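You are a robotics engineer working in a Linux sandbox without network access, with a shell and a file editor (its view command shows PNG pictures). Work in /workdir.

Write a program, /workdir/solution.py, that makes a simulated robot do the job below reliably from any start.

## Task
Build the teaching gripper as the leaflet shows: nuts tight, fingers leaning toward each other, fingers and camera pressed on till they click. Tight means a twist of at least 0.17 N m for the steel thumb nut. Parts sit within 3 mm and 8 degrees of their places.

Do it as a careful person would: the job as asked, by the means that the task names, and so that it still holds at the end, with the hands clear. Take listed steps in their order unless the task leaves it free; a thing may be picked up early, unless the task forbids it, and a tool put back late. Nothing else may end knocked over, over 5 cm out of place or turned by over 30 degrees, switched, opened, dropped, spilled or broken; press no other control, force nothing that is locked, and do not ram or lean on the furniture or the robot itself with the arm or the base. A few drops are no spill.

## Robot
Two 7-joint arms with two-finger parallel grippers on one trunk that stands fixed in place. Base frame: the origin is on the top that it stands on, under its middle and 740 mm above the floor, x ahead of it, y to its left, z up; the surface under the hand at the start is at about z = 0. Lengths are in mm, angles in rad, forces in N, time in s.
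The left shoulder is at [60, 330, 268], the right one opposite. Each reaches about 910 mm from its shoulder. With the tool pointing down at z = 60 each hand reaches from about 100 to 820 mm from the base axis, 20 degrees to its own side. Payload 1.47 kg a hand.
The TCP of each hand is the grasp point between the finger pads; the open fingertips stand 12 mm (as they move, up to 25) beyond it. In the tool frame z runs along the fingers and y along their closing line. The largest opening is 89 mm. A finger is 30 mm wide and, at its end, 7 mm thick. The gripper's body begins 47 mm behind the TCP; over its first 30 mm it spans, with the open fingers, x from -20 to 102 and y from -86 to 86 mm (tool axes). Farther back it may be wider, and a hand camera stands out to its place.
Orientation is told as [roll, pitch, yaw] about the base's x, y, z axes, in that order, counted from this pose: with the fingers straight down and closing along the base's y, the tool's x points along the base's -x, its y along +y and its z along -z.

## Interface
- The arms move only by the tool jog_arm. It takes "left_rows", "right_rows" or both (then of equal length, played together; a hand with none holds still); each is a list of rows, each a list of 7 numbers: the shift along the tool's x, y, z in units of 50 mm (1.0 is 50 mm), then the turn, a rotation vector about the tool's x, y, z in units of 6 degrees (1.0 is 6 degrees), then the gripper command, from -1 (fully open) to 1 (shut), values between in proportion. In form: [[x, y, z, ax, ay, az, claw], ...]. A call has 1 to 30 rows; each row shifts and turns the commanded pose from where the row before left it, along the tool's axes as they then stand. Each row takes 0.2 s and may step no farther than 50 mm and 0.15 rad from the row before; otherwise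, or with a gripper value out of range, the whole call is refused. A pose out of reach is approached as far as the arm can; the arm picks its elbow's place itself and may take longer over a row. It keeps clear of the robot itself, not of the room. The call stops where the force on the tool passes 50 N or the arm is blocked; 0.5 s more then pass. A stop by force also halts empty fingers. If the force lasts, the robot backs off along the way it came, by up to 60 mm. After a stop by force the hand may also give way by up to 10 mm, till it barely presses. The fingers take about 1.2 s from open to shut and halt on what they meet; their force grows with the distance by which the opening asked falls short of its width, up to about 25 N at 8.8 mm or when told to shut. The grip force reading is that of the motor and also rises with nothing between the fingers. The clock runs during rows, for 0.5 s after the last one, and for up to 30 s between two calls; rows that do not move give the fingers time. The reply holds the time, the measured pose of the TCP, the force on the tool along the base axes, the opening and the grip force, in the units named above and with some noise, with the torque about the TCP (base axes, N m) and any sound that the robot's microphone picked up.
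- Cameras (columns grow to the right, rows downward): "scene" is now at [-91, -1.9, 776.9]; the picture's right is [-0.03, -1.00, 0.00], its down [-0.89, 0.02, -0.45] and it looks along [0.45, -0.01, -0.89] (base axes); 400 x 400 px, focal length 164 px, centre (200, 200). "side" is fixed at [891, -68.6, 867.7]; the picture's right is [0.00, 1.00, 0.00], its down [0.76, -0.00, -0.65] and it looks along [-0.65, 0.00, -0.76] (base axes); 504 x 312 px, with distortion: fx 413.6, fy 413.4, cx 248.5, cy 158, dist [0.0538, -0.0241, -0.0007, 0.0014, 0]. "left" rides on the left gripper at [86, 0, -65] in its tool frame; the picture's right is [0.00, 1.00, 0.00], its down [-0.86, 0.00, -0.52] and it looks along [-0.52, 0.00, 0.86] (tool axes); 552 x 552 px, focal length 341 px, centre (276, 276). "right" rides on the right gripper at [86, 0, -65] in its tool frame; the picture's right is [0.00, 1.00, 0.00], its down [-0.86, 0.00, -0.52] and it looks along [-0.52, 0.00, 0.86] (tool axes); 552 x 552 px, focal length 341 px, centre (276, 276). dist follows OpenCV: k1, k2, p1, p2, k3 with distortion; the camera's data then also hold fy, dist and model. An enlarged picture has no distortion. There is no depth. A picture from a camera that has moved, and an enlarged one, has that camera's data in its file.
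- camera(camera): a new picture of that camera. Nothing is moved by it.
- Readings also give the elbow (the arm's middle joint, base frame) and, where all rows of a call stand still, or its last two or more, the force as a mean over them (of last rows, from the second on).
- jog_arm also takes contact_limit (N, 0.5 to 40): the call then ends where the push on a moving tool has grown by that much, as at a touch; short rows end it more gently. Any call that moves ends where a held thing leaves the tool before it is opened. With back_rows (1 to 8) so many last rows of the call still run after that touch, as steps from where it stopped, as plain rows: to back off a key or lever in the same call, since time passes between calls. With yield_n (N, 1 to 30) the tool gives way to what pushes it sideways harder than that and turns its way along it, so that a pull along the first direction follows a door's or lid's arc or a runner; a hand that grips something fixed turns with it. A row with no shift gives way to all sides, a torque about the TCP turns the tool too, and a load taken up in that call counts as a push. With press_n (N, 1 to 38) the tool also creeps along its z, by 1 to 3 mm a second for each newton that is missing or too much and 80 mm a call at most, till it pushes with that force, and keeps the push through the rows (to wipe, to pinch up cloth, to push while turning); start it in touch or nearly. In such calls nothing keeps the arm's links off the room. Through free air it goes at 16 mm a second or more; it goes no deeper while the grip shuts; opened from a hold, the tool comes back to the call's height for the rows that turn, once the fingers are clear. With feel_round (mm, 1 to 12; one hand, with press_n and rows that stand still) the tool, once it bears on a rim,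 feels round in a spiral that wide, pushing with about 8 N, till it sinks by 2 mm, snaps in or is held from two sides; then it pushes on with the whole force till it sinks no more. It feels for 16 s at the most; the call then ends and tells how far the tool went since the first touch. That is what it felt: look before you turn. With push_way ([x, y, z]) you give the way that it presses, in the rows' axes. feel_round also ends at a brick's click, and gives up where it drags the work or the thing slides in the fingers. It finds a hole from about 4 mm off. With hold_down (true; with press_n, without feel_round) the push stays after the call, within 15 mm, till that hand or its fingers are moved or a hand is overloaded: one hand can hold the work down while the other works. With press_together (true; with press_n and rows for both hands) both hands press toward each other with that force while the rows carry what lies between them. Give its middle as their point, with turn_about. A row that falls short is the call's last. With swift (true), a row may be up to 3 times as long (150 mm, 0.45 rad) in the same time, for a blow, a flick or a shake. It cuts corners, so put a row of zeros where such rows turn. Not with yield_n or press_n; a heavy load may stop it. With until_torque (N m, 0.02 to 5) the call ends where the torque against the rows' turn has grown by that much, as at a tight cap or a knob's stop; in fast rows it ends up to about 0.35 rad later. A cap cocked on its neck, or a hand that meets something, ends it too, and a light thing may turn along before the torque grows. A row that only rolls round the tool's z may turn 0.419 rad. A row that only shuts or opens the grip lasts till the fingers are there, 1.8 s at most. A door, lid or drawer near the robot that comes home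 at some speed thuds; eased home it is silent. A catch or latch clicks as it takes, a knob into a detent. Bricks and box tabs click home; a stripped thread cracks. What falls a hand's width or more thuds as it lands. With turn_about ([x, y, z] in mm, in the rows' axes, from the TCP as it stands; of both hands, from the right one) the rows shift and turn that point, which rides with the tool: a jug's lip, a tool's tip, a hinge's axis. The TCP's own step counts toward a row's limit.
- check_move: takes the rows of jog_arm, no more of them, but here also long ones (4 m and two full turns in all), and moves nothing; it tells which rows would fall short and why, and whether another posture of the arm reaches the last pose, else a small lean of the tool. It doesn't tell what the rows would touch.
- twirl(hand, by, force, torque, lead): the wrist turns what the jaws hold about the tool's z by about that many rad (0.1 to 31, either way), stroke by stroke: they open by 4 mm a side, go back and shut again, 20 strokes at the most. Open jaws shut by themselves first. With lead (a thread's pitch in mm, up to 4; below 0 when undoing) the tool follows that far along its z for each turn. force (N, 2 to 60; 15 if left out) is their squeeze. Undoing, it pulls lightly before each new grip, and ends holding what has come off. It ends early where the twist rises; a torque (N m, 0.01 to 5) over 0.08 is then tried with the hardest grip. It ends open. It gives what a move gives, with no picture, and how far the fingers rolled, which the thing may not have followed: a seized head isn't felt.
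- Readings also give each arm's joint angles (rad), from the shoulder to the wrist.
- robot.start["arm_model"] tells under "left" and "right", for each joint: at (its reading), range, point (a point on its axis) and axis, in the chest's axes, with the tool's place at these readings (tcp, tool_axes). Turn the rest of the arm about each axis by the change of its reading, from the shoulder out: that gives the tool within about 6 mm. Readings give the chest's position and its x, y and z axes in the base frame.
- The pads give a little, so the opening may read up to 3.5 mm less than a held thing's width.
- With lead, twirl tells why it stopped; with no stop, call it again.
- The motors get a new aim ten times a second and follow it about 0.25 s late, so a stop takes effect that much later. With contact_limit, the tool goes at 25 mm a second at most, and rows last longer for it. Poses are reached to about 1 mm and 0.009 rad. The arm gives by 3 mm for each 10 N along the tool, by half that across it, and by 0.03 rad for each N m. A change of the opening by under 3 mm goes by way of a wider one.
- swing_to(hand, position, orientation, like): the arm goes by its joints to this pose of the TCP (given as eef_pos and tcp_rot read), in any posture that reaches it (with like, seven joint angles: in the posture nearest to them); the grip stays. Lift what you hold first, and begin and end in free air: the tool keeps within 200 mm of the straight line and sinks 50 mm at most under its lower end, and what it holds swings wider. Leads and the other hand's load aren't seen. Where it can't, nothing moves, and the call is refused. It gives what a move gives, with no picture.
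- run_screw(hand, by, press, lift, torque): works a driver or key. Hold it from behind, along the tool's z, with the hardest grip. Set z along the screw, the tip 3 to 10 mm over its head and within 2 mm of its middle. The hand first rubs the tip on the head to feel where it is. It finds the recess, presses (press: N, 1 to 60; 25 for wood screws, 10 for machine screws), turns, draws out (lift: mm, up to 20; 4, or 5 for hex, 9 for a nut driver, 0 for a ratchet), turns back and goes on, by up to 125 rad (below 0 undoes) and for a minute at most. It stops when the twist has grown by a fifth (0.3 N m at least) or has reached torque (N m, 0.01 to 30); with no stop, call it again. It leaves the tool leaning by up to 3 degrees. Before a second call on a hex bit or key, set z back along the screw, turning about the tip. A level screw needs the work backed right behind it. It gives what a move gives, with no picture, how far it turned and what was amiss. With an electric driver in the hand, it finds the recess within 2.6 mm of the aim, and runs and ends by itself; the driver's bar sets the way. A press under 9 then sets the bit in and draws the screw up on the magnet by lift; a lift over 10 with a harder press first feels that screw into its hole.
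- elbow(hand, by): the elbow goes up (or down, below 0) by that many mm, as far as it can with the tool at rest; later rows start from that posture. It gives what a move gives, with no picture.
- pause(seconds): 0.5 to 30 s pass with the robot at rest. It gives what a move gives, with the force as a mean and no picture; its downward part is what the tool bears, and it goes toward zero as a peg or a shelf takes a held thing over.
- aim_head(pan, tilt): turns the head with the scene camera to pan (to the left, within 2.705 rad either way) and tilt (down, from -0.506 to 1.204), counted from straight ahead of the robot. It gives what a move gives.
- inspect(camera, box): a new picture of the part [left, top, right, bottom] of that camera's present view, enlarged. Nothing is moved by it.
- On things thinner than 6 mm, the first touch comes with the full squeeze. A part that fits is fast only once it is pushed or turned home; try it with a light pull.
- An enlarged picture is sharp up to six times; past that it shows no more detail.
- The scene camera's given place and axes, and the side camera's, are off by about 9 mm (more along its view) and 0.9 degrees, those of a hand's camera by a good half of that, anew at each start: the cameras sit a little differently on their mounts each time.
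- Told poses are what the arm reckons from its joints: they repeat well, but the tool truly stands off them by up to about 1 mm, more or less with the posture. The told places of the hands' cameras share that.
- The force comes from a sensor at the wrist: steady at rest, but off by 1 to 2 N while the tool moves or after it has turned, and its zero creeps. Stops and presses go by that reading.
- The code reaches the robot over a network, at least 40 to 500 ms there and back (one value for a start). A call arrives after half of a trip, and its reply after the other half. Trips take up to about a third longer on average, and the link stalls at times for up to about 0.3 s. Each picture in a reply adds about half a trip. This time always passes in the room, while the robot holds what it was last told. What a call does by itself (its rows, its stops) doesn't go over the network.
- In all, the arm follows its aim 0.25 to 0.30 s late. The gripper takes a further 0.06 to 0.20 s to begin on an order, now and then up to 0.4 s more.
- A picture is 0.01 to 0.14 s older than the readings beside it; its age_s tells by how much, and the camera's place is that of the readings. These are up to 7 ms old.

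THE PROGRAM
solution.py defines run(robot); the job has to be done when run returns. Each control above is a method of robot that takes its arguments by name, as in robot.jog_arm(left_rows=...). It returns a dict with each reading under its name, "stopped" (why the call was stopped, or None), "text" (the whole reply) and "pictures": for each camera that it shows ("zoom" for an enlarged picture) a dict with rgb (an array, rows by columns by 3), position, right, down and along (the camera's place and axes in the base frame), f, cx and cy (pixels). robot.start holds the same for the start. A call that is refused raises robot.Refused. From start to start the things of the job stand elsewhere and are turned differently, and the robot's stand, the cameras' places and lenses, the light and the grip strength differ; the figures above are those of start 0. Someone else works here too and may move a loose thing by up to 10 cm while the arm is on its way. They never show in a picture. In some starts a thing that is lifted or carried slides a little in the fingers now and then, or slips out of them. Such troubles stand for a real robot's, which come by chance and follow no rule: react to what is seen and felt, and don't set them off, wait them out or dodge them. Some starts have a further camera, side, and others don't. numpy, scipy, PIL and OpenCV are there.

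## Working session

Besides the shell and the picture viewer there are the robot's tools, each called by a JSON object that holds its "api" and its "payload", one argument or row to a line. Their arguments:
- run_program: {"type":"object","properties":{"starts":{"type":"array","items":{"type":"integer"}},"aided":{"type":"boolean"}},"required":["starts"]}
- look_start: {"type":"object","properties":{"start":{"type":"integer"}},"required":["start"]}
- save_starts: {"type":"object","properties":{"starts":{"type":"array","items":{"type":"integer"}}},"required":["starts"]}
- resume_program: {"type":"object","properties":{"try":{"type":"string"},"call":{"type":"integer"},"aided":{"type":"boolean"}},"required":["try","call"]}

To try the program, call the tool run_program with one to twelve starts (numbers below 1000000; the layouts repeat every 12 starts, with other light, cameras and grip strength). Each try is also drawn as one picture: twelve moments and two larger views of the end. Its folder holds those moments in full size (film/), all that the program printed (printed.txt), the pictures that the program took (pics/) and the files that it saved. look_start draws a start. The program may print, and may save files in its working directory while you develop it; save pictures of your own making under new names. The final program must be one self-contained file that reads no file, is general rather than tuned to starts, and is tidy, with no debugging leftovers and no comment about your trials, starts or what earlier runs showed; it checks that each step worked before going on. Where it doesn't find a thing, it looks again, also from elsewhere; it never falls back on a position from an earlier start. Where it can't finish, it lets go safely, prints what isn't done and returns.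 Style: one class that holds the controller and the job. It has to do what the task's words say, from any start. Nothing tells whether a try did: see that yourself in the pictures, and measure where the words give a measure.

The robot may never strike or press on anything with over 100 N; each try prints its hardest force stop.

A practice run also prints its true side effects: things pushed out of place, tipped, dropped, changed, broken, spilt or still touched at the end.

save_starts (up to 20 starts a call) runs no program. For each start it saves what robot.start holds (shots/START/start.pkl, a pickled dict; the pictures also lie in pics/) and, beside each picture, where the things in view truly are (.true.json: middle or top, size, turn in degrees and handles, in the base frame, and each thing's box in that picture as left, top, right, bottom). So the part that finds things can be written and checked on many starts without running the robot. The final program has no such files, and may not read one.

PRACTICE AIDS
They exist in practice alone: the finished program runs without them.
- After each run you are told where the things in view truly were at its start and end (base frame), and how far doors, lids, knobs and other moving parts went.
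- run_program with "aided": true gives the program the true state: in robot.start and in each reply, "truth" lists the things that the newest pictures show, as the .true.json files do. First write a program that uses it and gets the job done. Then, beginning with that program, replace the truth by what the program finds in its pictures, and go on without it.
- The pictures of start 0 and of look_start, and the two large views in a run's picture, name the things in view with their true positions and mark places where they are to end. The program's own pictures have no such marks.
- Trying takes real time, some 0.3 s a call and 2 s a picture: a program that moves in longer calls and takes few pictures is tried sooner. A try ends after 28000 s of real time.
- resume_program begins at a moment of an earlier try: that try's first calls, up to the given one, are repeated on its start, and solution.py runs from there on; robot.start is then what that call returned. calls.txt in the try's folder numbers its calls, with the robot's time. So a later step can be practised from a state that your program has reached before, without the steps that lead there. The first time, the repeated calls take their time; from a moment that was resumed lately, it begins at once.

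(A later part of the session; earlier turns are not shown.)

```bash
cd /workdir; ls; ls dev runs; wc -l dev/*.py; cat dev/p1_geo.py dev/p2_shapes.py
```

```text
dev
pics
runs
shots
solution.py
start0
dev:
cal.pkl
fit_base.py
fit_jaw.py
fit_parts.py
he0_left.npy
he0_right.npy
lib.py
mini.py
p1_geo.py
p2_shapes.py
p3_vis.py
p4_arm.py
p5_plan.py
p6_job.py
pfit.py
sheet.py
t.py
t_cal.py
t_col.py
t_det.py
x_collect.py

runs:
002_start0
003_start0
004_start0
005_start0
006_start0
007_start10
008_start0
008_start1
008_start11
008_start2
008_start3
008_start4
008_start5
008_start6
008_start7
008_start8
008_start9
   22 dev/fit_base.py
   22 dev/fit_jaw.py
   52 dev/fit_parts.py
   25 dev/lib.py
   56 dev/mini.py
  150 dev/p1_geo.py
  151 dev/p2_shapes.py
  304 dev/p3_vis.py
   88 dev/p4_arm.py
  139 dev/p5_plan.py
  469 dev/p6_job.py
   35 dev/pfit.py
   10 dev/sheet.py
    9 dev/t.py
   41 dev/t_cal.py
   34 dev/t_col.py
   20 dev/t_det.py
   56 dev/x_collect.py
 1683 total
import functools
import itertools
from collections import namedtuple

import cv2
import numpy as np
from scipy.optimize import least_squares
from scipy.spatial import ConvexHull
from scipy.spatial.transform import Rotation

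DEG = np.pi / 180
UP = np.array([0.0, 0.0, 1.0])


# ---------------------------------------------------------------- poses (4 x 4 matrices, mm)

def pose(x=0.0, y=0.0, z=0.0, yaw=0.0, pitch=0.0, roll=0.0):
    T = np.eye(4)
    T[:3, :3] = Rotation.from_euler("xyz", [roll, pitch, yaw]).as_matrix()
    T[:3, 3] = x, y, z
    return T


def inverse(T):
    out = np.eye(4)
    out[:3, :3] = T[:3, :3].T
    out[:3, 3] = -T[:3, :3].T @ T[:3, 3]
    return out


def apply(T, points):
    return np.asarray(points, float) @ T[:3, :3].T + T[:3, 3]


def nudged(T, step):
    """T shifted by step[:3] and turned about its own origin by the rotation vector step[3:]."""
    out = T.copy()
    out[:3, :3] = Rotation.from_rotvec(step[3:]).as_matrix() @ T[:3, :3]
    out[:3, 3] += step[:3]
    return out


def difference(A, B):
    """The step that nudges B onto A."""
    return np.r_[A[:3, 3] - B[:3, 3], Rotation.from_matrix(A[:3, :3] @ B[:3, :3].T).as_rotvec()]


def raised(T, by):
    return pose(z=by) @ T


def yaw_of(T):
    return np.arctan2(T[1, 0], T[0, 0])


def tilt_of(T):
    return np.arccos(np.clip(T[2, 2], -1, 1))


def wrapped(angle, period=2 * np.pi):
    return (angle + period / 2) % period - period / 2


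def unit(v):
    return v / np.maximum(np.linalg.norm(v, axis=-1, keepdims=True), 1e-9)


# ---------------------------------------------------------------- shapes

Solid = namedtuple("Solid", "corners radius")
Shape = namedtuple("Shape", "planes corners middle skin points tangents faces radii sharp")


def box(x0, x1, y0, y1, z0, z1, radius=0.0):
    spans = [(min(a, b) + radius, max(a, b) - radius) for a, b in ((x0, x1), (y0, y1), (z0, z1))]
    return Solid(np.array(list(itertools.product(*spans)), float), radius)


def loft(*outlines):
    return Solid(np.vstack(outlines), 0.0)


def rectangle(half_x, half_y, z, x=0.0, y=0.0):
    return np.array([[x + i * half_x, y + j * half_y, z] for i, j in ((1, 1), (-1, 1), (-1, -1), (1, -1))], float)


def circle(radius, z, x=0.0, y=0.0, count=32):
    a = np.arange(count) * 2 * np.pi / count
    return np.c_[x + radius * np.cos(a), y + radius * np.sin(a), np.full(count, float(z))]


def moved(solid, T):
    return Solid(apply(T, solid.corners), solid.radius)


def thinned(points, spacing):
    return points[np.unique(np.round(points / spacing), axis=0, return_index=True)[1]]


def face_points(solid, sides, spacing):
    """Points spread over the faces of a convex solid."""
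    low, high = solid.corners.min(0) - solid.radius, solid.corners.max(0) + solid.radius
    grid = np.stack(np.meshgrid(*[np.linspace(a, b, 2 + int((b - a) / spacing)) for a, b in zip(low, high)]), -1)
    grid = grid.reshape(-1, 3)
    depths = grid @ sides[:, :3].T + sides[:, 3]
    depth = depths.max(1)
    return (grid - depth[:, None] * sides[depths.argmax(1), :3])[(depth < 0.01) & (depth > -0.8 * spacing)]


def make_shape(solids, marks=(), spacing=1.0):
    """A union of convex solids, with sample points along its edges and over its skin.

    A mark is a closed outline on a face, such as a hole's rim, with that face's normal.
    """
    planes, edges, faces = [], [], []
    for number, solid in enumerate(solids):
        hull = ConvexHull(solid.corners)
        planes.append(np.unique(hull.equations.round(5) + 0.0, axis=0) - [0, 0, 0, solid.radius])
        faces.append(face_points(solid, planes[-1], 3 * spacing))
        normals = hull.equations[:, :3]
        for face, k in itertools.product(range(len(normals)), range(3)):
            other = hull.neighbors[face, k]
            if face < other and normals[face] @ normals[other] < 0.9999:
                a, b = solid.corners[np.delete(hull.simplices[face], k)]
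                edges.append((a, b, normals[face], normals[other], solid.radius, number))
    rows = []
    for outline, normal in marks:
        edges += [(a, b, normal, normal, 0.0, -1) for a, b in zip(outline, np.roll(outline, 1, axis=0))]
    for a, b, first, second, radius, number in edges:
        count = max(1, round(np.linalg.norm(b - a) / spacing))
        sharp = number < 0 or first @ second < np.cos(25 * DEG)
        rest = np.r_[unit(b - a), first, second, radius, sharp, number]
        rows += [np.r_[a + (b - a) * (i + 0.5) / count, rest] for i in range(count)]
    rows = np.array(rows)
    skin = rows[:, :3] + rows[:, 12:13] * unit(rows[:, 6:9] + rows[:, 9:12])
    free = np.ones(len(rows), bool)
    for number, sides in enumerate(planes):
        inside = (skin @ sides[:, :3].T + sides[:, 3]).max(1) < 0.05 + 0.4 * rows[:, 12]
        free &= ~inside | (rows[:, 14] == number) | (rows[:, 14] < 0)
    rows = rows[free]
    corners = np.vstack([solid.corners for solid in solids])
    return Shape(planes, corners[ConvexHull(corners).vertices], (corners.min(0) + corners.max(0)) / 2,
                 thinned(np.vstack([skin[free]] + faces), 2 * spacing), rows[:, :3], rows[:, 3:6],
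                 rows[:, 6:12].reshape(-1, 2, 3), rows[:, 12], rows[:, 13] > 0)


def radius_of(shape):
    return np.linalg.norm(shape.corners - shape.middle, axis=1).max()


# The parts' frames are those of the built gripper: z up from the part's foot, y along the plate,
# x toward the camera's tab.

TOOTH_ANGLE = 2 * np.pi / 14
PITCH_RADIUS = 17.5
STUDS = [(27, -93), (-27, -93), (27, 93), (-27, 93)]
PLATE_HEIGHT = 45.0


def tenon(half_x, half_y, z0, z1, x=0.0, y=0.0):
    return loft(rectangle(half_x, half_y, z0, x, y), rectangle(half_x, half_y, z1 - 1.5, x, y),
                rectangle(half_x - 1, half_y - 1, z1, x, y))


def tooth(root, crest, root_width, crest_width, height):
    levels = ((0, 0.45), (1.5, 1), (height - 1.5, 1), (height, 0.45))
    return loft([[x, side * width * share, z] for z, share in levels for side in (1, -1)
                 for x, width in ((root, root_width), (crest, crest_width))])


def drum(radius, z0, z1, count=48):
    return loft(circle(radius, z0, count=count), circle(radius, z1, count=count))


def base_shape():
    rails = [box(-39.3, -34.7, -78.9, 51.8, 0, 7, 0.5), box(-34.7, -21.3, 45.8, 51.8, 0, 7, 0.5),
             box(-14.35, -8.7, 24.4, 73.8, 0, 7, 0.5), box(-14.35, 34.7, 73.8, 78.9, 0, 7, 0.5)]
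    studs = [loft(circle(3, 0, x, y, 20), circle(3, 28.7, x, y, 20), circle(2, 30.3, x, y, 20)) for x, y in STUDS]
    axle = loft(circle(4, 0, count=20), circle(4, 11, count=20), circle(3, 12.5, count=20))
    return make_shape([box(-40, 40, -106, 106, -14.8, 0, 1.5), box(37, 85, -16, 16, -11.8, 0, 0.8),
                       tenon(4, 6, 0, 8, x=72.1), axle, drum(32, -35.5, -14.8), drum(54.2, -PLATE_HEIGHT, -35.5, 96)]
                      + rails + [moved(rail, pose(yaw=np.pi)) for rail in rails] + studs, spacing=1.5)


def pinion_shape():
    teeth = [moved(tooth(14, 19.9, 2.4, 0.83, 12), pose(yaw=i * TOOTH_ANGLE)) for i in range(14)]
    return make_shape([drum(14.4, 0, 12, 56)] + teeth, [(circle(4.6, 12), UP), (circle(4.6, 0), -UP)])


def rack_shape():
    teeth = [moved(tooth(-20.7, -15.1, 2.8, 0.75, 11.7), pose(y=50 + (i - 4.5) * TOOTH_ANGLE * PITCH_RADIUS))
             for i in range(9)]
    return make_shape([box(-34, -20.7, -8, 80, 0, 11.7, 0.4), box(-20.7, 8, -8, 8, 0, 11.7, 0.4),
                       box(-8, 8, -8, 8, 11, 25, 0.4), tenon(6, 6, 25, 40)] + teeth)


def cover_shape():
    holes = [(circle(4, z, x, y), side) for x, y in STUDS for z, side in ((5, UP), (0, -UP))]
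    slots = [(rectangle(10, 25, z, 0, y), side) for y in (50, -50) for z, side in ((5, UP), (0, -UP))]
    return make_shape([box(-40, 40, -106, 106, 0, 5)], holes + slots, spacing=1.5)


def leaflet_shape():
    sheet = pose(z=4, pitch=0.5)
    frames = [(apply(sheet, [[-0.5, 201, z], [-0.5, -201, z], [-0.5, -201, z + 87], [-0.5, 201, z + 87]]),
               -sheet[:3, 0]) for z in (8, 183)]
    return make_shape([moved(box(0, 2, -210, 210, 0, 297), sheet)], frames, spacing=4)


SHAPES = {
    "base": base_shape(),
    "pinion": pinion_shape(),
    "rack": rack_shape(),
    "spacer": make_shape([drum(8, 0, 13)], [(circle(3.6, 13), UP), (circle(3.6, 0), -UP)]),
    "cover": cover_shape(),
    "nut": make_shape([drum(8, 0, 4.3), loft(circle(12.3, 4.3, count=48), circle(12.3, 15.3, count=48),
                                             circle(11.7, 16, count=48))],
                      [(circle(3.6, 16), UP), (circle(3.6, 0), -UP)]),
    "finger": make_shape([box(-11, 11, -12, 12, 0, 19.8, 0.6), tenon(7, 4, 50, 68, y=13),
                          loft(rectangle(10, 11, 19.8), rectangle(10, 7, 50, y=13))]),
    "tip": make_shape([box(-11.5, 11.5, -8.5, 8.5, 0, 24, 0.8)], [(rectangle(7.3, 4.3, 0), -UP)]),
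    "camera": make_shape([box(-12, 12, -21, 21, 0, 22, 0.8), drum(7.6, 22, 30.1, 32)],
                         [(circle(6, 30.1), UP), (rectangle(4.3, 6.3, 0), -UP)]),
    "stand": make_shape([box(-40, 40, -90, 90, -16, 0)], spacing=4),
    "leaflet": leaflet_shape(),
}


# symmetry: the turn about z that leaves the part as it is; turn_step: how finely its turn is searched;
# score: the share of its edges that must show; colour: ranges of log brightness, redness and blueness.
Part = namedtuple("Part", "symmetry turn_step score colour")
PARTS = {
    "pinion": Part(TOOTH_ANGLE, 7 * DEG, 0.45, [(-0.9, 0.5), (-0.2, 0.2), (-0.7, 0.1)]),
    "rack": Part(2 * np.pi, 4 * DEG, 0.5, [(-0.7, 0.5), (-0.3, 0.0), (0.08, 0.5)]),
    "spacer": Part(0.0, 1.0, 0.62, [(-1.2, 0.1), (-0.45, 0.0), (0.32, 0.9)]),
    "cover": Part(np.pi, 2 * DEG, 0.6, [(-0.8, 0.2), (0.12, 0.6), (-1.2, 0.1)]),
    "nut": Part(0.0, 1.0, 0.6, [(-0.8, 0.7), (-0.35, 0.05), (0.0, 0.55)]),
    "finger": Part(2 * np.pi, 10 * DEG, 0.6, [(-0.9, 0.1), (-0.3, 0.02), (0.12, 0.55)]),
    "tip": Part(np.pi, 12 * DEG, 0.68, [(-2.6, -0.35), (-0.25, 0.1), (-0.05, 0.45)]),
    "camera": Part(np.pi, 9 * DEG, 0.65, [(-2.6, -0.3), (-0.25, 0.1), (-0.05, 0.45)]),
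}


def upright_stances(kind):
    part = PARTS[kind]
    return np.array([pose(z=16 * (kind == "cover"), yaw=a) for a in np.arange(0, part.symmetry + 1e-3, part.turn_step)])


# ---------------------------------------------------------------- the robot's own shapes

DOWN = np.diag([-1.0, 1.0, -1.0, 1.0])
WIDEST = 88.8


def fingertip(opening):
    """How far the fingertips stand beyond the TCP; the jaws swing on links of 55 mm."""
    return np.sqrt(55 ** 2 - (opening / 2 - 9) ** 2) - 29.6


def rounded_plate(half_x, y0, y1, z0, z1, radius):
    middle, half_z = (z0 + z1) / 2, (z1 - z0) / 2
    return loft([[i * (half_x - radius + radius * np.cos(a)), y, middle + k * (half_z - radius + radius * np.sin(a))]
                 for i in (1, -1) for k in (1, -1) for a in np.linspace(0, np.pi / 2, 5) for y in (y0, y1)])


def hand_shape(solids, spacing):
    """A shape given in the tool's axes, in the hand's frame: that frame is upright when the fingers point down."""
    return make_shape([moved(solid, DOWN) for solid in solids], spacing=spacing)


@functools.lru_cache(maxsize=None)
def jaws_shape(opening):
    jaw = [rounded_plate(15, 0.27, 2.12, -38.9, -1.5, 2), rounded_plate(16, 2.12, 7.07, -41.5, -1.35, 3),
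           box(-8.5, 8.5, 6, 13.7, -45, -14.5)]
    return hand_shape([moved(solid, pose(yaw=side) @ pose(0, opening / 2, fingertip(opening)))
                       for solid in jaw for side in (0, np.pi)], 1.0)


@functools.lru_cache(maxsize=None)
def links_shape(opening):
    """The jaws' links, the gripper's body and the wrist."""
    y, z = opening / 2, fingertip(opening)
    inner = [(y + 3, z - 40), (y + 17, z - 40), (y + 19, z - 47), (28, -78), (12, -78)]
    outer = [(y + 13, z - 38), (y + 34, z - 57), (y + 42, z - 74), (62, -98), (28, -98)]
    links = [loft([[i * half, side * a, b] for i in (1, -1) for a, b in outline])
             for outline, half in ((inner, 16.5), (outer, 12)) for side in (1, -1)]
    body = loft(rectangle(21, 52, -47), rectangle(24, 58, -77), rectangle(40, 58, -110), rectangle(40, 42, -150))
    return hand_shape(links + [body, drum(46, -290, -150, 12)], 3.0)


def hand_bodies(T, opening):
    return [(jaws_shape(round(opening)), T), (links_shape(round(opening)), T)]


HAND_CAMERA = hand_shape([loft(rectangle(24, 26, -44, x=86), rectangle(30, 26, -90, x=92),
                               rectangle(20, 20, -160, x=45))], 4.0)
COLUMN = make_shape([drum(65, 0, 12, 24), drum(56, 12, 170, 16), drum(70, 170, 340, 16)], spacing=3)
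SHOULDER = make_shape([drum(125, 190, 345, 16)], spacing=6)
POLE = make_shape([drum(52, 0, 60, 16), box(-40, 30, -30, 30, 60, 600)], spacing=4)
```

```bash
cd /workdir; cat dev/p3_vis.py dev/p4_arm.py
```

```text
# ---------------------------------------------------------------- seeing

View = namedtuple("View", "rgb slopes camera f centre")
Fit = namedtuple("Fit", "pose score seen count information")

WORK_AREA = np.array([[20.0, -620.0], [700.0, 620.0]])
RESTING = [5, 5, 0.5, 0.003, 0.003, 0.2]
NEUTRAL = 90
BORDER = 300
COLOUR_AXES = np.float32([[0.33, 0.34, 0.33], [0.7, 0.0, -0.7], [-0.5, 1.0, -0.5]])


def make_view(picture, camera):
    """A picture with its colour gradients and the pose of the camera that took it."""
    rgb = np.asarray(picture["rgb"], np.uint8)
    smooth = cv2.GaussianBlur(rgb.astype(np.float32), (0, 0), 0.8) @ COLOUR_AXES.T
    gain = 160 / (cv2.blur(cv2.blur(smooth[..., 0], (51, 51)), (51, 51))[..., None] + 30)
    slopes = [cv2.Scharr(smooth, cv2.CV_32F, i, 1 - i) / 32 * gain for i in (1, 0)]
    return View(rgb, slopes, camera, picture["f"], np.array([picture["cx"], picture["cy"]]) - 0.5)


def project(view, points):
    local = apply(inverse(view.camera), points)
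    return view.centre + view.f * local[..., :2] / np.maximum(local[..., 2:], 1.0)


def on_level(view, pixels, z):
    """Where the rays through these pixels meet the level plane at height z."""
    flat = (np.asarray(pixels, float) - view.centre) / view.f
    rays = np.concatenate([flat, np.ones(flat.shape[:-1] + (1,))], -1) @ view.camera[:3, :3].T
    return view.camera[:3, 3] + rays * (z - view.camera[2, 3]) / np.minimum(rays[..., 2:], -1e-3)


def sample(image, pixels):
    grid = pixels.reshape(len(pixels), -1, 2).astype(np.float32)
    values = cv2.remap(image, grid, None, cv2.INTER_LINEAR, borderMode=cv2.BORDER_CONSTANT)
    return values.reshape(pixels.shape[:-1] + image.shape[2:])


def hidden(points, eye, bodies, margin):
    """Which points lie behind one of the bodies (shape, pose), grown by the margin."""
    out = np.zeros(len(points), bool)
    for shape, T in bodies:
        back = inverse(T)
        local, source = apply(back, points), apply(back, eye)
        aside = np.linalg.norm(np.cross(unit(local - source), shape.middle - source), axis=1)
        near = np.flatnonzero(aside < radius_of(shape) + 3)
        for sides in shape.planes if len(near) else ():
            a = local[near] @ sides[:, :3].T + sides[:, 3] - margin
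            b = sides[:, :3] @ source + sides[:, 3] - margin
            t = a / np.where(np.abs(a - b) < 1e-9, 1e-9, a - b)
            enter = np.where(a > 0, np.where(b > 0, 2.0, t), 0.0).max(1)
            out[near] |= enter < np.where((a <= 0) & (b > 0), t, 1.0).min(1)
    return out


def facing_edges(shape, eye):
    """The edge points that show from this place, their tangents, and which of them lie on an outline."""
    rays = unit(eye - shape.points)
    facing = np.einsum("nij,nj->ni", shape.faces, rays) > 0
    rim = facing[:, 0] ^ facing[:, 1]
    keep = rim | (facing.all(1) & shape.sharp)
    outward = unit(shape.faces[keep].sum(1))
    across = unit(np.cross(shape.tangents[keep], rays[keep]))
    across *= np.sign((across * outward).sum(1, keepdims=True))
    rim, tangents = rim[keep], shape.tangents[keep]
    points = shape.points[keep] + shape.radii[keep, None] * np.where(rim[:, None], across, outward)
    keep = ~hidden(points, eye, [(shape, np.eye(4))], -0.1 - 0.45 * shape.radii.max())
    return points[keep], tangents[keep], rim[keep]


def visible_edges(shape, T, view, others=()):
    """The facing edges of a posed shape that lie in a view and that nothing hides, and their share of all."""
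    eye = view.camera[:3, 3]
    points, tangents, rim = facing_edges(shape, apply(inverse(T), eye))
    world = apply(T, points)
    pixels = project(view, world)
    keep = (pixels > 3).all(1) & (pixels < np.array(view.rgb.shape[1::-1]) - 4).all(1)
    keep[keep] = ~hidden(world[keep], eye, others, 0.6)
    return points[keep], tangents[keep], rim[keep], keep.mean()


def pixels_per_mm(view, point):
    return view.f / max(apply(inverse(view.camera), point)[2], 60.0)


def edge_lines(view, T, points, tangents):
    """Pixels and unit normals of posed edge points."""
    pixels = project(view, apply(T, points))
    along = unit(project(view, apply(T, points + 0.1 * tangents)) - pixels)
    return pixels, along[..., ::-1] * [1, -1]


def nearest_edges(view, pixels, normals, reach):
    """Offsets along the normals to the likeliest edges in the picture, and how clear those are (0 to 1)."""
    steps = np.linspace(-1, 1, 41) * (2 * reach + 2)
    grid = pixels[:, None] + normals[:, None] * steps[None, :, None]
    gx, gy = (sample(slope, grid) for slope in view.slopes)
    nx, ny = normals[:, 0, None, None], normals[:, 1, None, None]
    across = np.linalg.norm(gx * nx + gy * ny, axis=2)
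    strength = np.maximum(across - np.linalg.norm(gx * ny - gy * nx, axis=2), 0)
    left, middle, right = across[:, :-2], across[:, 1:-1], across[:, 2:]
    merit = np.sqrt(strength[:, 1:-1]) * ((middle > left) & (middle >= right))
    best = (merit * np.exp(-0.5 * (steps[1:-1] / reach) ** 2)).argmax(1)
    at = np.arange(len(pixels)), best
    bend = np.maximum(2 * middle[at] - left[at] - right[at], 1e-6)
    offsets = steps[best + 1] + np.clip((right[at] - left[at]) / bend, -1, 1) * (steps[1] - steps[0]) / 2
    return offsets, merit[at] ** 4 / (merit[at] ** 4 + 2.5 ** 2)


def fit_pose(shape, T, views, spread, reach, others=(), expected=None):
    """Refines a pose so that the shape's edges lie on the pictures' edges.

    spread is how far each of the six pose values may be off the expected pose;
    reach is how far (mm) an edge is sought at first.
    """
    expected = T if expected is None else expected
    prior = np.diag(1 / np.asarray(spread, float) ** 2)
    scales = [pixels_per_mm(view, apply(T, shape.middle)) for view in views]
    finest = [max(1.0, 0.2 * scale) for scale in scales]
    rounds = 4 + int(max(0.0, np.log(reach * scales[0] / finest[0]) / np.log(1.35)))
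    for turn in range(rounds):
        if turn % 3 == 0:
            edges = [visible_edges(shape, T, view, others) for view in views]
        slopes, offsets, weights, widths, rims = [], [], [], [], []
        for view, scale, fine, (points, tangents, rim, _) in zip(views, scales, finest, edges):
            if len(points) < 8:
                continue
            width = max(fine, reach * scale / 1.35 ** turn)
            pixels, normals = edge_lines(view, T, points, tangents)
            offset, clear = nearest_edges(view, pixels, normals, width)
            world = apply(T, points)
            local = apply(inverse(view.camera), world)
            slope = np.c_[normals, -(normals * local[:, :2]).sum(1) / local[:, 2]] * view.f / local[:, 2:]
            slope = slope @ view.camera[:3, :3].T
            slopes.append(np.c_[slope, np.cross(world - T[:3, 3], slope)])
            offsets.append(offset)
            weights.append(clear)
            widths.append(np.full(len(points), width))
            rims.append(np.where(rim, 1.0, 0.4))
        if not slopes:
            return Fit(T, 0.0, 0.0, 0.0, np.zeros((6, 6)))
        J, offset, clear, width, worth = map(np.concatenate, (slopes, offsets, weights, widths, rims))
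        step = np.zeros(6)
        for _ in range(4):
            agree = 1 / (1 + ((offset - J @ step) / width) ** 2) ** 2
            weight = clear * worth * agree / width ** 2 * min(1.0, 150 / len(J))
            information = J.T @ (J * weight[:, None])
            step = np.linalg.solve(information + prior, J.T @ (weight * offset) - prior @ difference(T, expected))
        T = nudged(T, step)
    close = np.exp(-0.5 * ((offset - J @ step) / (1.2 * width)) ** 2)
    return Fit(T, np.average(clear * close, weights=worth), np.mean([e[3] for e in edges]), worth.sum(), information)


def edge_maps(view, mask=None):
    """For eight directions, how clear an edge lies at or beside each pixel; masked pixels stay neutral."""
    gx, gy = view.slopes
    xx, xy, yy = (gx * gx).sum(2), (gx * gy).sum(2), (gy * gy).sum(2)
    across = [np.sqrt(np.abs(xx * np.cos(a) ** 2 + xy * np.sin(2 * a) + yy * np.sin(a) ** 2))
              for a in np.arange(8, dtype=np.float32) * np.float32(np.pi / 8)]
    strengths = [np.maximum(across[k] - across[k - 4], 0) ** 2 for k in range(8)]
    maps = np.array([cv2.dilate(np.uint8(255 * s / (s + 4.0 ** 2)), np.ones((3, 3))) for s in strengths])
    if mask is not None:
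        maps[:, mask] = NEUTRAL
    return np.pad(maps, ((0, 0), (BORDER, BORDER), (BORDER, BORDER)), constant_values=NEUTRAL)


@functools.lru_cache(maxsize=None)
def template(kind, direction):
    """A fixed number of edge points and their tangents, as seen from afar in this direction."""
    shape = SHAPES[kind]
    points, tangents, rim = facing_edges(shape, shape.middle + 900 * unit(np.array(direction, float)))
    picks = np.repeat(np.arange(len(points)), np.where(rim, 3, 1))
    picks = picks[np.linspace(0, len(picks) - 1, 64 if radius_of(shape) < 120 else 192).astype(int)]
    return np.array([points[picks], points[picks] + 0.1 * tangents[picks]])


def match(kind, view, maps, poses, reach):
    """Slides the shape, in each of the poses, up to reach pixels over the edge maps.

    Gives the best score and place for each pose.
    """
    poses, middle = np.array(poses), SHAPES[kind].middle
    middles = poses[:, :3, :3] @ middle + poses[:, :3, 3]
    directions = np.rint(6 * unit(np.einsum("nji,nj->ni", poses[:, :3, :3], view.camera[:3, 3] - middles)))
    points = np.array([template(kind, tuple(direction)) for direction in directions])
    pixels = project(view, np.einsum("nij,nabj->nabi", poses[:, :3, :3], points) + poses[:, None, None, :3, 3])
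    along = pixels[:, 1] - pixels[:, 0]
    layers = np.rint(np.arctan2(along[..., 0], -along[..., 1]) * 8 / np.pi).astype(int) % 8
    reach, (_, height, width) = int(min(reach, BORDER // 2)), maps.shape
    u, v = np.clip(np.rint(pixels[:, 0]) + BORDER, reach, np.array([width, height]) - reach - 1).astype(int).T
    steps = np.arange(-reach, reach + 1, int(np.clip(1.5 * pixels_per_mm(view, middles[0]), 2, 4)))
    shifts = np.stack(np.meshgrid(steps, steps), -1).reshape(-1, 2)
    cells, offsets = (layers * height + v.T) * width + u.T, shifts @ [1, width]
    scores = np.array([maps.take(row[:, None] + offsets).sum(0, dtype=np.uint16) for row in cells])
    found = project(view, middles) + shifts[scores.argmax(1)]
    poses[:, :3, 3] += on_level(view, found, middles[:, 2:]) - middles
    return scores.max(1) / 255 / cells.shape[1], poses


def best_fit(kind, view, poses, reach, spread, others=(), tries=3):
    """The best fit of a shape that lies, in one of the poses, within reach pixels of where that pose has it."""
    scores, found = match(kind, view, edge_maps(view), poses, reach)
    first = 2 + 1.5 / pixels_per_mm(view, found[0][:3, 3])
    fits = [fit_pose(SHAPES[kind], found[i], [view], spread, first, others) for i in np.argsort(-scores)[:tries]]
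    return max(fits, key=lambda fit: fit.score)


def sighting(carrier, view, fit, floor, of_base):
    """What a fit tells of a camera's mount: the pose of its carrier, that of the thing in the camera, a weight."""
    covariance = 0.3 * np.linalg.inv(fit.information + 1e-6 * np.eye(6)) + np.diag(np.repeat(floor, 3) ** 2)
    return carrier, inverse(view.camera) @ fit.pose, np.linalg.cholesky(np.linalg.inv(covariance)).T, of_base


def fit_mount(sightings, mount, mount_spread, base, base_spread):
    """The camera's mount and the base's pose that agree best with sightings of the base and of the jaws."""
    def misfit(x):
        errors = [weight @ difference(carrier @ nudged(mount, x[:6]) @ seen, nudged(base, x[6:]) if of_base else carrier)
                  for carrier, seen, weight, of_base in sightings]
        return np.concatenate([x / spread] + errors)

    spread = np.r_[np.repeat(mount_spread, 3), base_spread]
    x = least_squares(misfit, np.zeros(12), x_scale=np.repeat([1, 0.01, 1, 0.01], 3), loss="soft_l1", f_scale=2).x
    return nudged(mount, x[:6]), nudged(base, x[6:])


def covered(view, bodies, margin, level=0.0):
    """The pixels in which the bodies hide the level plane, or which show it outside the work area."""
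    side = len(view.rgb)
    ticks = (np.arange(side // 4) + 0.5) * side / (side // 4) - 0.5
    ground = on_level(view, np.stack(np.meshgrid(ticks, ticks), -1).reshape(-1, 2), level)
    mask = ((ground[:, :2] < WORK_AREA[0]) | (ground[:, :2] > WORK_AREA[1])).any(1)
    mask[~mask] = hidden(ground[~mask], view.camera[:3, 3], bodies, margin)
    return cv2.resize(mask.reshape(side // 4, -1).astype(np.float32), (side, side)) > 0.3


def colour_fits(kind, T, view, table, others):
    """Whether the picture has the part's colour, relative to the table's, where this pose puts it."""
    shape = SHAPES[kind]
    points = apply(T, shape.skin[::len(shape.skin) // 100])
    pixels = project(view, points[~hidden(points, view.camera[:3, 3], others + [(shape, T)], -0.7)])
    pixels = pixels[((pixels > 0) & (pixels < len(view.rgb) - 1)).all(1)]
    if len(pixels) < 8:
        return False
    red, green, blue = np.log((sample(view.rgb, pixels) + 5.0) / (table + 5.0)).T
    colour, (low, high) = np.median([green, red - green, blue - green], axis=1), np.transpose(PARTS[kind].colour)
    return bool(((colour > low) & (colour < high)).all())


def share_hidden(body, eye, others):
    shape, T = body
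    return hidden(apply(T, shape.skin[::4]), eye, others, 0.0).mean()


def in_line(first, second, eye):
    """Whether one of two bodies mostly covers the other, as seen from the eye."""
    return any(hidden(eye + 3 * (apply(T, shape.skin[::4]) - eye), eye, [other], 0.5).mean() > 0.45
               for (shape, T), other in ((first, second), (second, first)))


def evidence(fit):
    return (fit.score - 0.42) * np.sqrt(fit.count)


def find_parts(view, stances, known, level=0.0):
    """The parts that stand on a level plane beside the known bodies, as pairs of kind and fit.

    stances gives, for each kind sought, the poses about the origin in which it may stand.
    """
    mask = covered(view, known, 1.5, level)
    if mask.all():
        return []
    maps, table = edge_maps(view, mask), np.median(view.rgb[~mask], axis=0)
    busy = maps[:, BORDER:-BORDER, BORDER:-BORDER].max(0) > 190
    cell = int(np.clip(view.f * min(0.14, 48 / view.camera[2, 3]), 40, 140))
    candidates = []
    for top, left in itertools.product(range(0, len(busy), cell), repeat=2):
        if busy[top:top + cell, left:left + cell].sum() < 25:
            continue
        for kind, poses in stances.items():
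            poses = raised(poses, level)
            middles = poses[:, :3, :3] @ SHAPES[kind].middle + poses[:, :3, 3]
            poses[:, :3, 3] += on_level(view, [[left + cell / 2, top + cell / 2]], middles[:, 2:]) - middles
            scores, poses = match(kind, view, maps, poses, 0.6 * cell)
            candidates += [(scores[i], kind, poses[i]) for i in np.argsort(-scores)[:3] if scores[i] > 0.5]
    fits, tried = [], []
    for score, kind, T in sorted(candidates, key=lambda candidate: -candidate[0]):
        middle = apply(T, SHAPES[kind].middle)
        rivals = [best for best, other, at in tried if other == kind and np.linalg.norm(at - middle) < 15]
        if len(rivals) < 4 and score > max(rivals, default=0) - 0.08 and colour_fits(kind, T, view, table, known):
            tried.append((score, kind, middle))
            fits.append((kind, fit_pose(SHAPES[kind], T, [view], RESTING, 2.5, known)))
    found = []
    for kind, fit in sorted(fits, key=lambda pair: -evidence(pair[1])):
        if convincing(kind, fit) and not any(in_line((SHAPES[kind], fit.pose), (SHAPES[other], rival.pose),
                                                     view.camera[:3, 3]) for other, rival in found):
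            found.append((kind, fit))
    return found


def convincing(kind, fit):
    return fit.score > PARTS[kind].score and fit.seen > 0.65


# ---------------------------------------------------------------- the arms' kinematics

Arm = namedtuple("Arm", "axes points tool limits")


def joint_motions(axes, points, angles):
    """For rows of joint angles, the rigid motion of each link: an array of rows x joints x 4 x 4."""
    angles = np.atleast_2d(angles)
    motion, out = np.tile(np.eye(4), (len(angles), 1, 1)), []
    for axis, point, angle in zip(axes, points, angles.T):
        turn = np.tile(np.eye(4), (len(angles), 1, 1))
        turn[:, :3, :3] = Rotation.from_rotvec(angle[:, None] * axis).as_matrix()
        turn[:, :3, 3] = point - turn[:, :3, :3] @ point
        motion = motion @ turn
        out.append(motion)
    return np.stack(out, 1)


def make_arm(model, chest):
    """The arm with all joints at zero, in the base frame."""
    axes, points = unit(np.array(model["axis"])) @ chest[:3, :3].T, apply(chest, model["point"])
    tool = pose(*model["tcp"])
    tool[:3, :3] = Rotation.from_matrix(np.array(model["tool_axes"]).T).as_matrix()
    back = joint_motions(axes, points, -np.array(model["at"]))[0]
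    return Arm(np.einsum("nij,nj->ni", back[:, :3, :3], axes), np.array([apply(*both) for both in zip(back, points)]),
               back[6] @ chest @ tool, np.array(model["range"]))


def angle_about(axis, a, b):
    return np.arctan2((np.cross(a, b) * axis).sum(-1), (a * b).sum(-1))


def postures(arm, tool, margin=0.1):
    """All joint angles, in steps of the last joint, that put the tool at this pose."""
    def frames(first, second):
        third = unit(np.cross(first, second))
        return np.stack([first, np.cross(third, first), third], -1)

    shoulder, wrist = arm.points[0], np.r_[arm.points[4], 1]
    q = np.zeros((2 * 119, 7))
    q[:, 6] = np.tile(np.linspace(*(arm.limits[6] + [margin, -margin]), 119), 2)
    last = tool @ inverse(arm.tool) @ joint_motions(arm.axes[6:], arm.points[6:], -q[:, 6:])[:, 0]
    span, hinge = (last @ wrist)[:, :3] - shoulder, last[:, :3, :3] @ arm.axes[5]
    bends = np.linspace(3.3, 0.42, 200)
    spans = (joint_motions(arm.axes[3:4], arm.points[3:4], bends[:, None])[:, 0] @ wrist)[:, :3] - shoulder
    q[:, 3] = np.interp(np.linalg.norm(span, axis=1), np.linalg.norm(spans, axis=1), bends)
    bent = joint_motions(arm.axes[3:4], arm.points[3:4], q[:, 3:4])[:, 0]
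    span0, forearm0, span = unit((bent @ wrist)[:, :3] - shoulder), bent[:, :3, :3] @ arm.axes[4], unit(span)
    aside = unit(np.cross(hinge, span))
    ahead = np.cross(aside, hinge)
    cosine = (forearm0 * span0).sum(1) / (ahead * span).sum(1)
    sine = np.sqrt(np.maximum(1 - cosine ** 2, 0)) * np.repeat([1, -1], 119)
    forearm = ahead * cosine[:, None] + aside * sine[:, None]
    upper = frames(span, forearm) @ frames(span0, forearm0).transpose(0, 2, 1)
    valid = (np.abs(cosine) < 1) & (q[:, 3] > 0.55)
    out = []
    for side in (1, -1):
        second = side * unit(np.cross(arm.axes[0], upper @ arm.axes[2]))
        q[:, 0] = angle_about(arm.axes[0], arm.axes[1], second)
        q[:, 1] = angle_about(second, arm.axes[2], upper @ arm.axes[2])
        q[:, 2] = angle_about(upper @ arm.axes[2], second, upper @ arm.axes[1])
        q[:, 4] = angle_about(forearm, upper @ arm.axes[5], hinge)
        q[:, 5] = angle_about(hinge, forearm * np.sign(arm.axes[4] @ arm.axes[6]), last[:, :3, :3] @ arm.axes[6])
        within = ((q >= arm.limits[:, 0] + margin - 1e-9) & (q <= arm.limits[:, 1] - margin + 1e-9)).all(1)
        out.append(q[valid & within])
    return np.vstack(out)


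def posture_costs(arm, q):
    """How awkward each posture is: twisted out of the arm's plane, near a joint's limit or folded tight."""
    room = np.minimum(q - arm.limits[:, 0], arm.limits[:, 1] - q)
    return (0.4 * (q[:, 2] ** 2 + q[:, 4] ** 2) + 0.08 * q[:, 0] ** 2 + 0.03 * q[:, 6] ** 2
            + 12 * (np.maximum(0.5 - room, 0) ** 2).sum(1) + 2 * np.maximum(1.4 - q[:, 3], 0) ** 2)


def best_posture(arm, T, near=None):
    """The easiest posture for a pose of the hand, or the one nearest to given angles, and its cost."""
    q = postures(arm, T @ DOWN)
    if not len(q):
        return None, np.inf
    costs = posture_costs(arm, q) if near is None else ((q - near) ** 2).sum(1)
    return q[costs.argmin()], costs.min()


def hand_poses(arm, q):
    return joint_motions(arm.axes, arm.points, q)[:, 6] @ arm.tool @ DOWN
```

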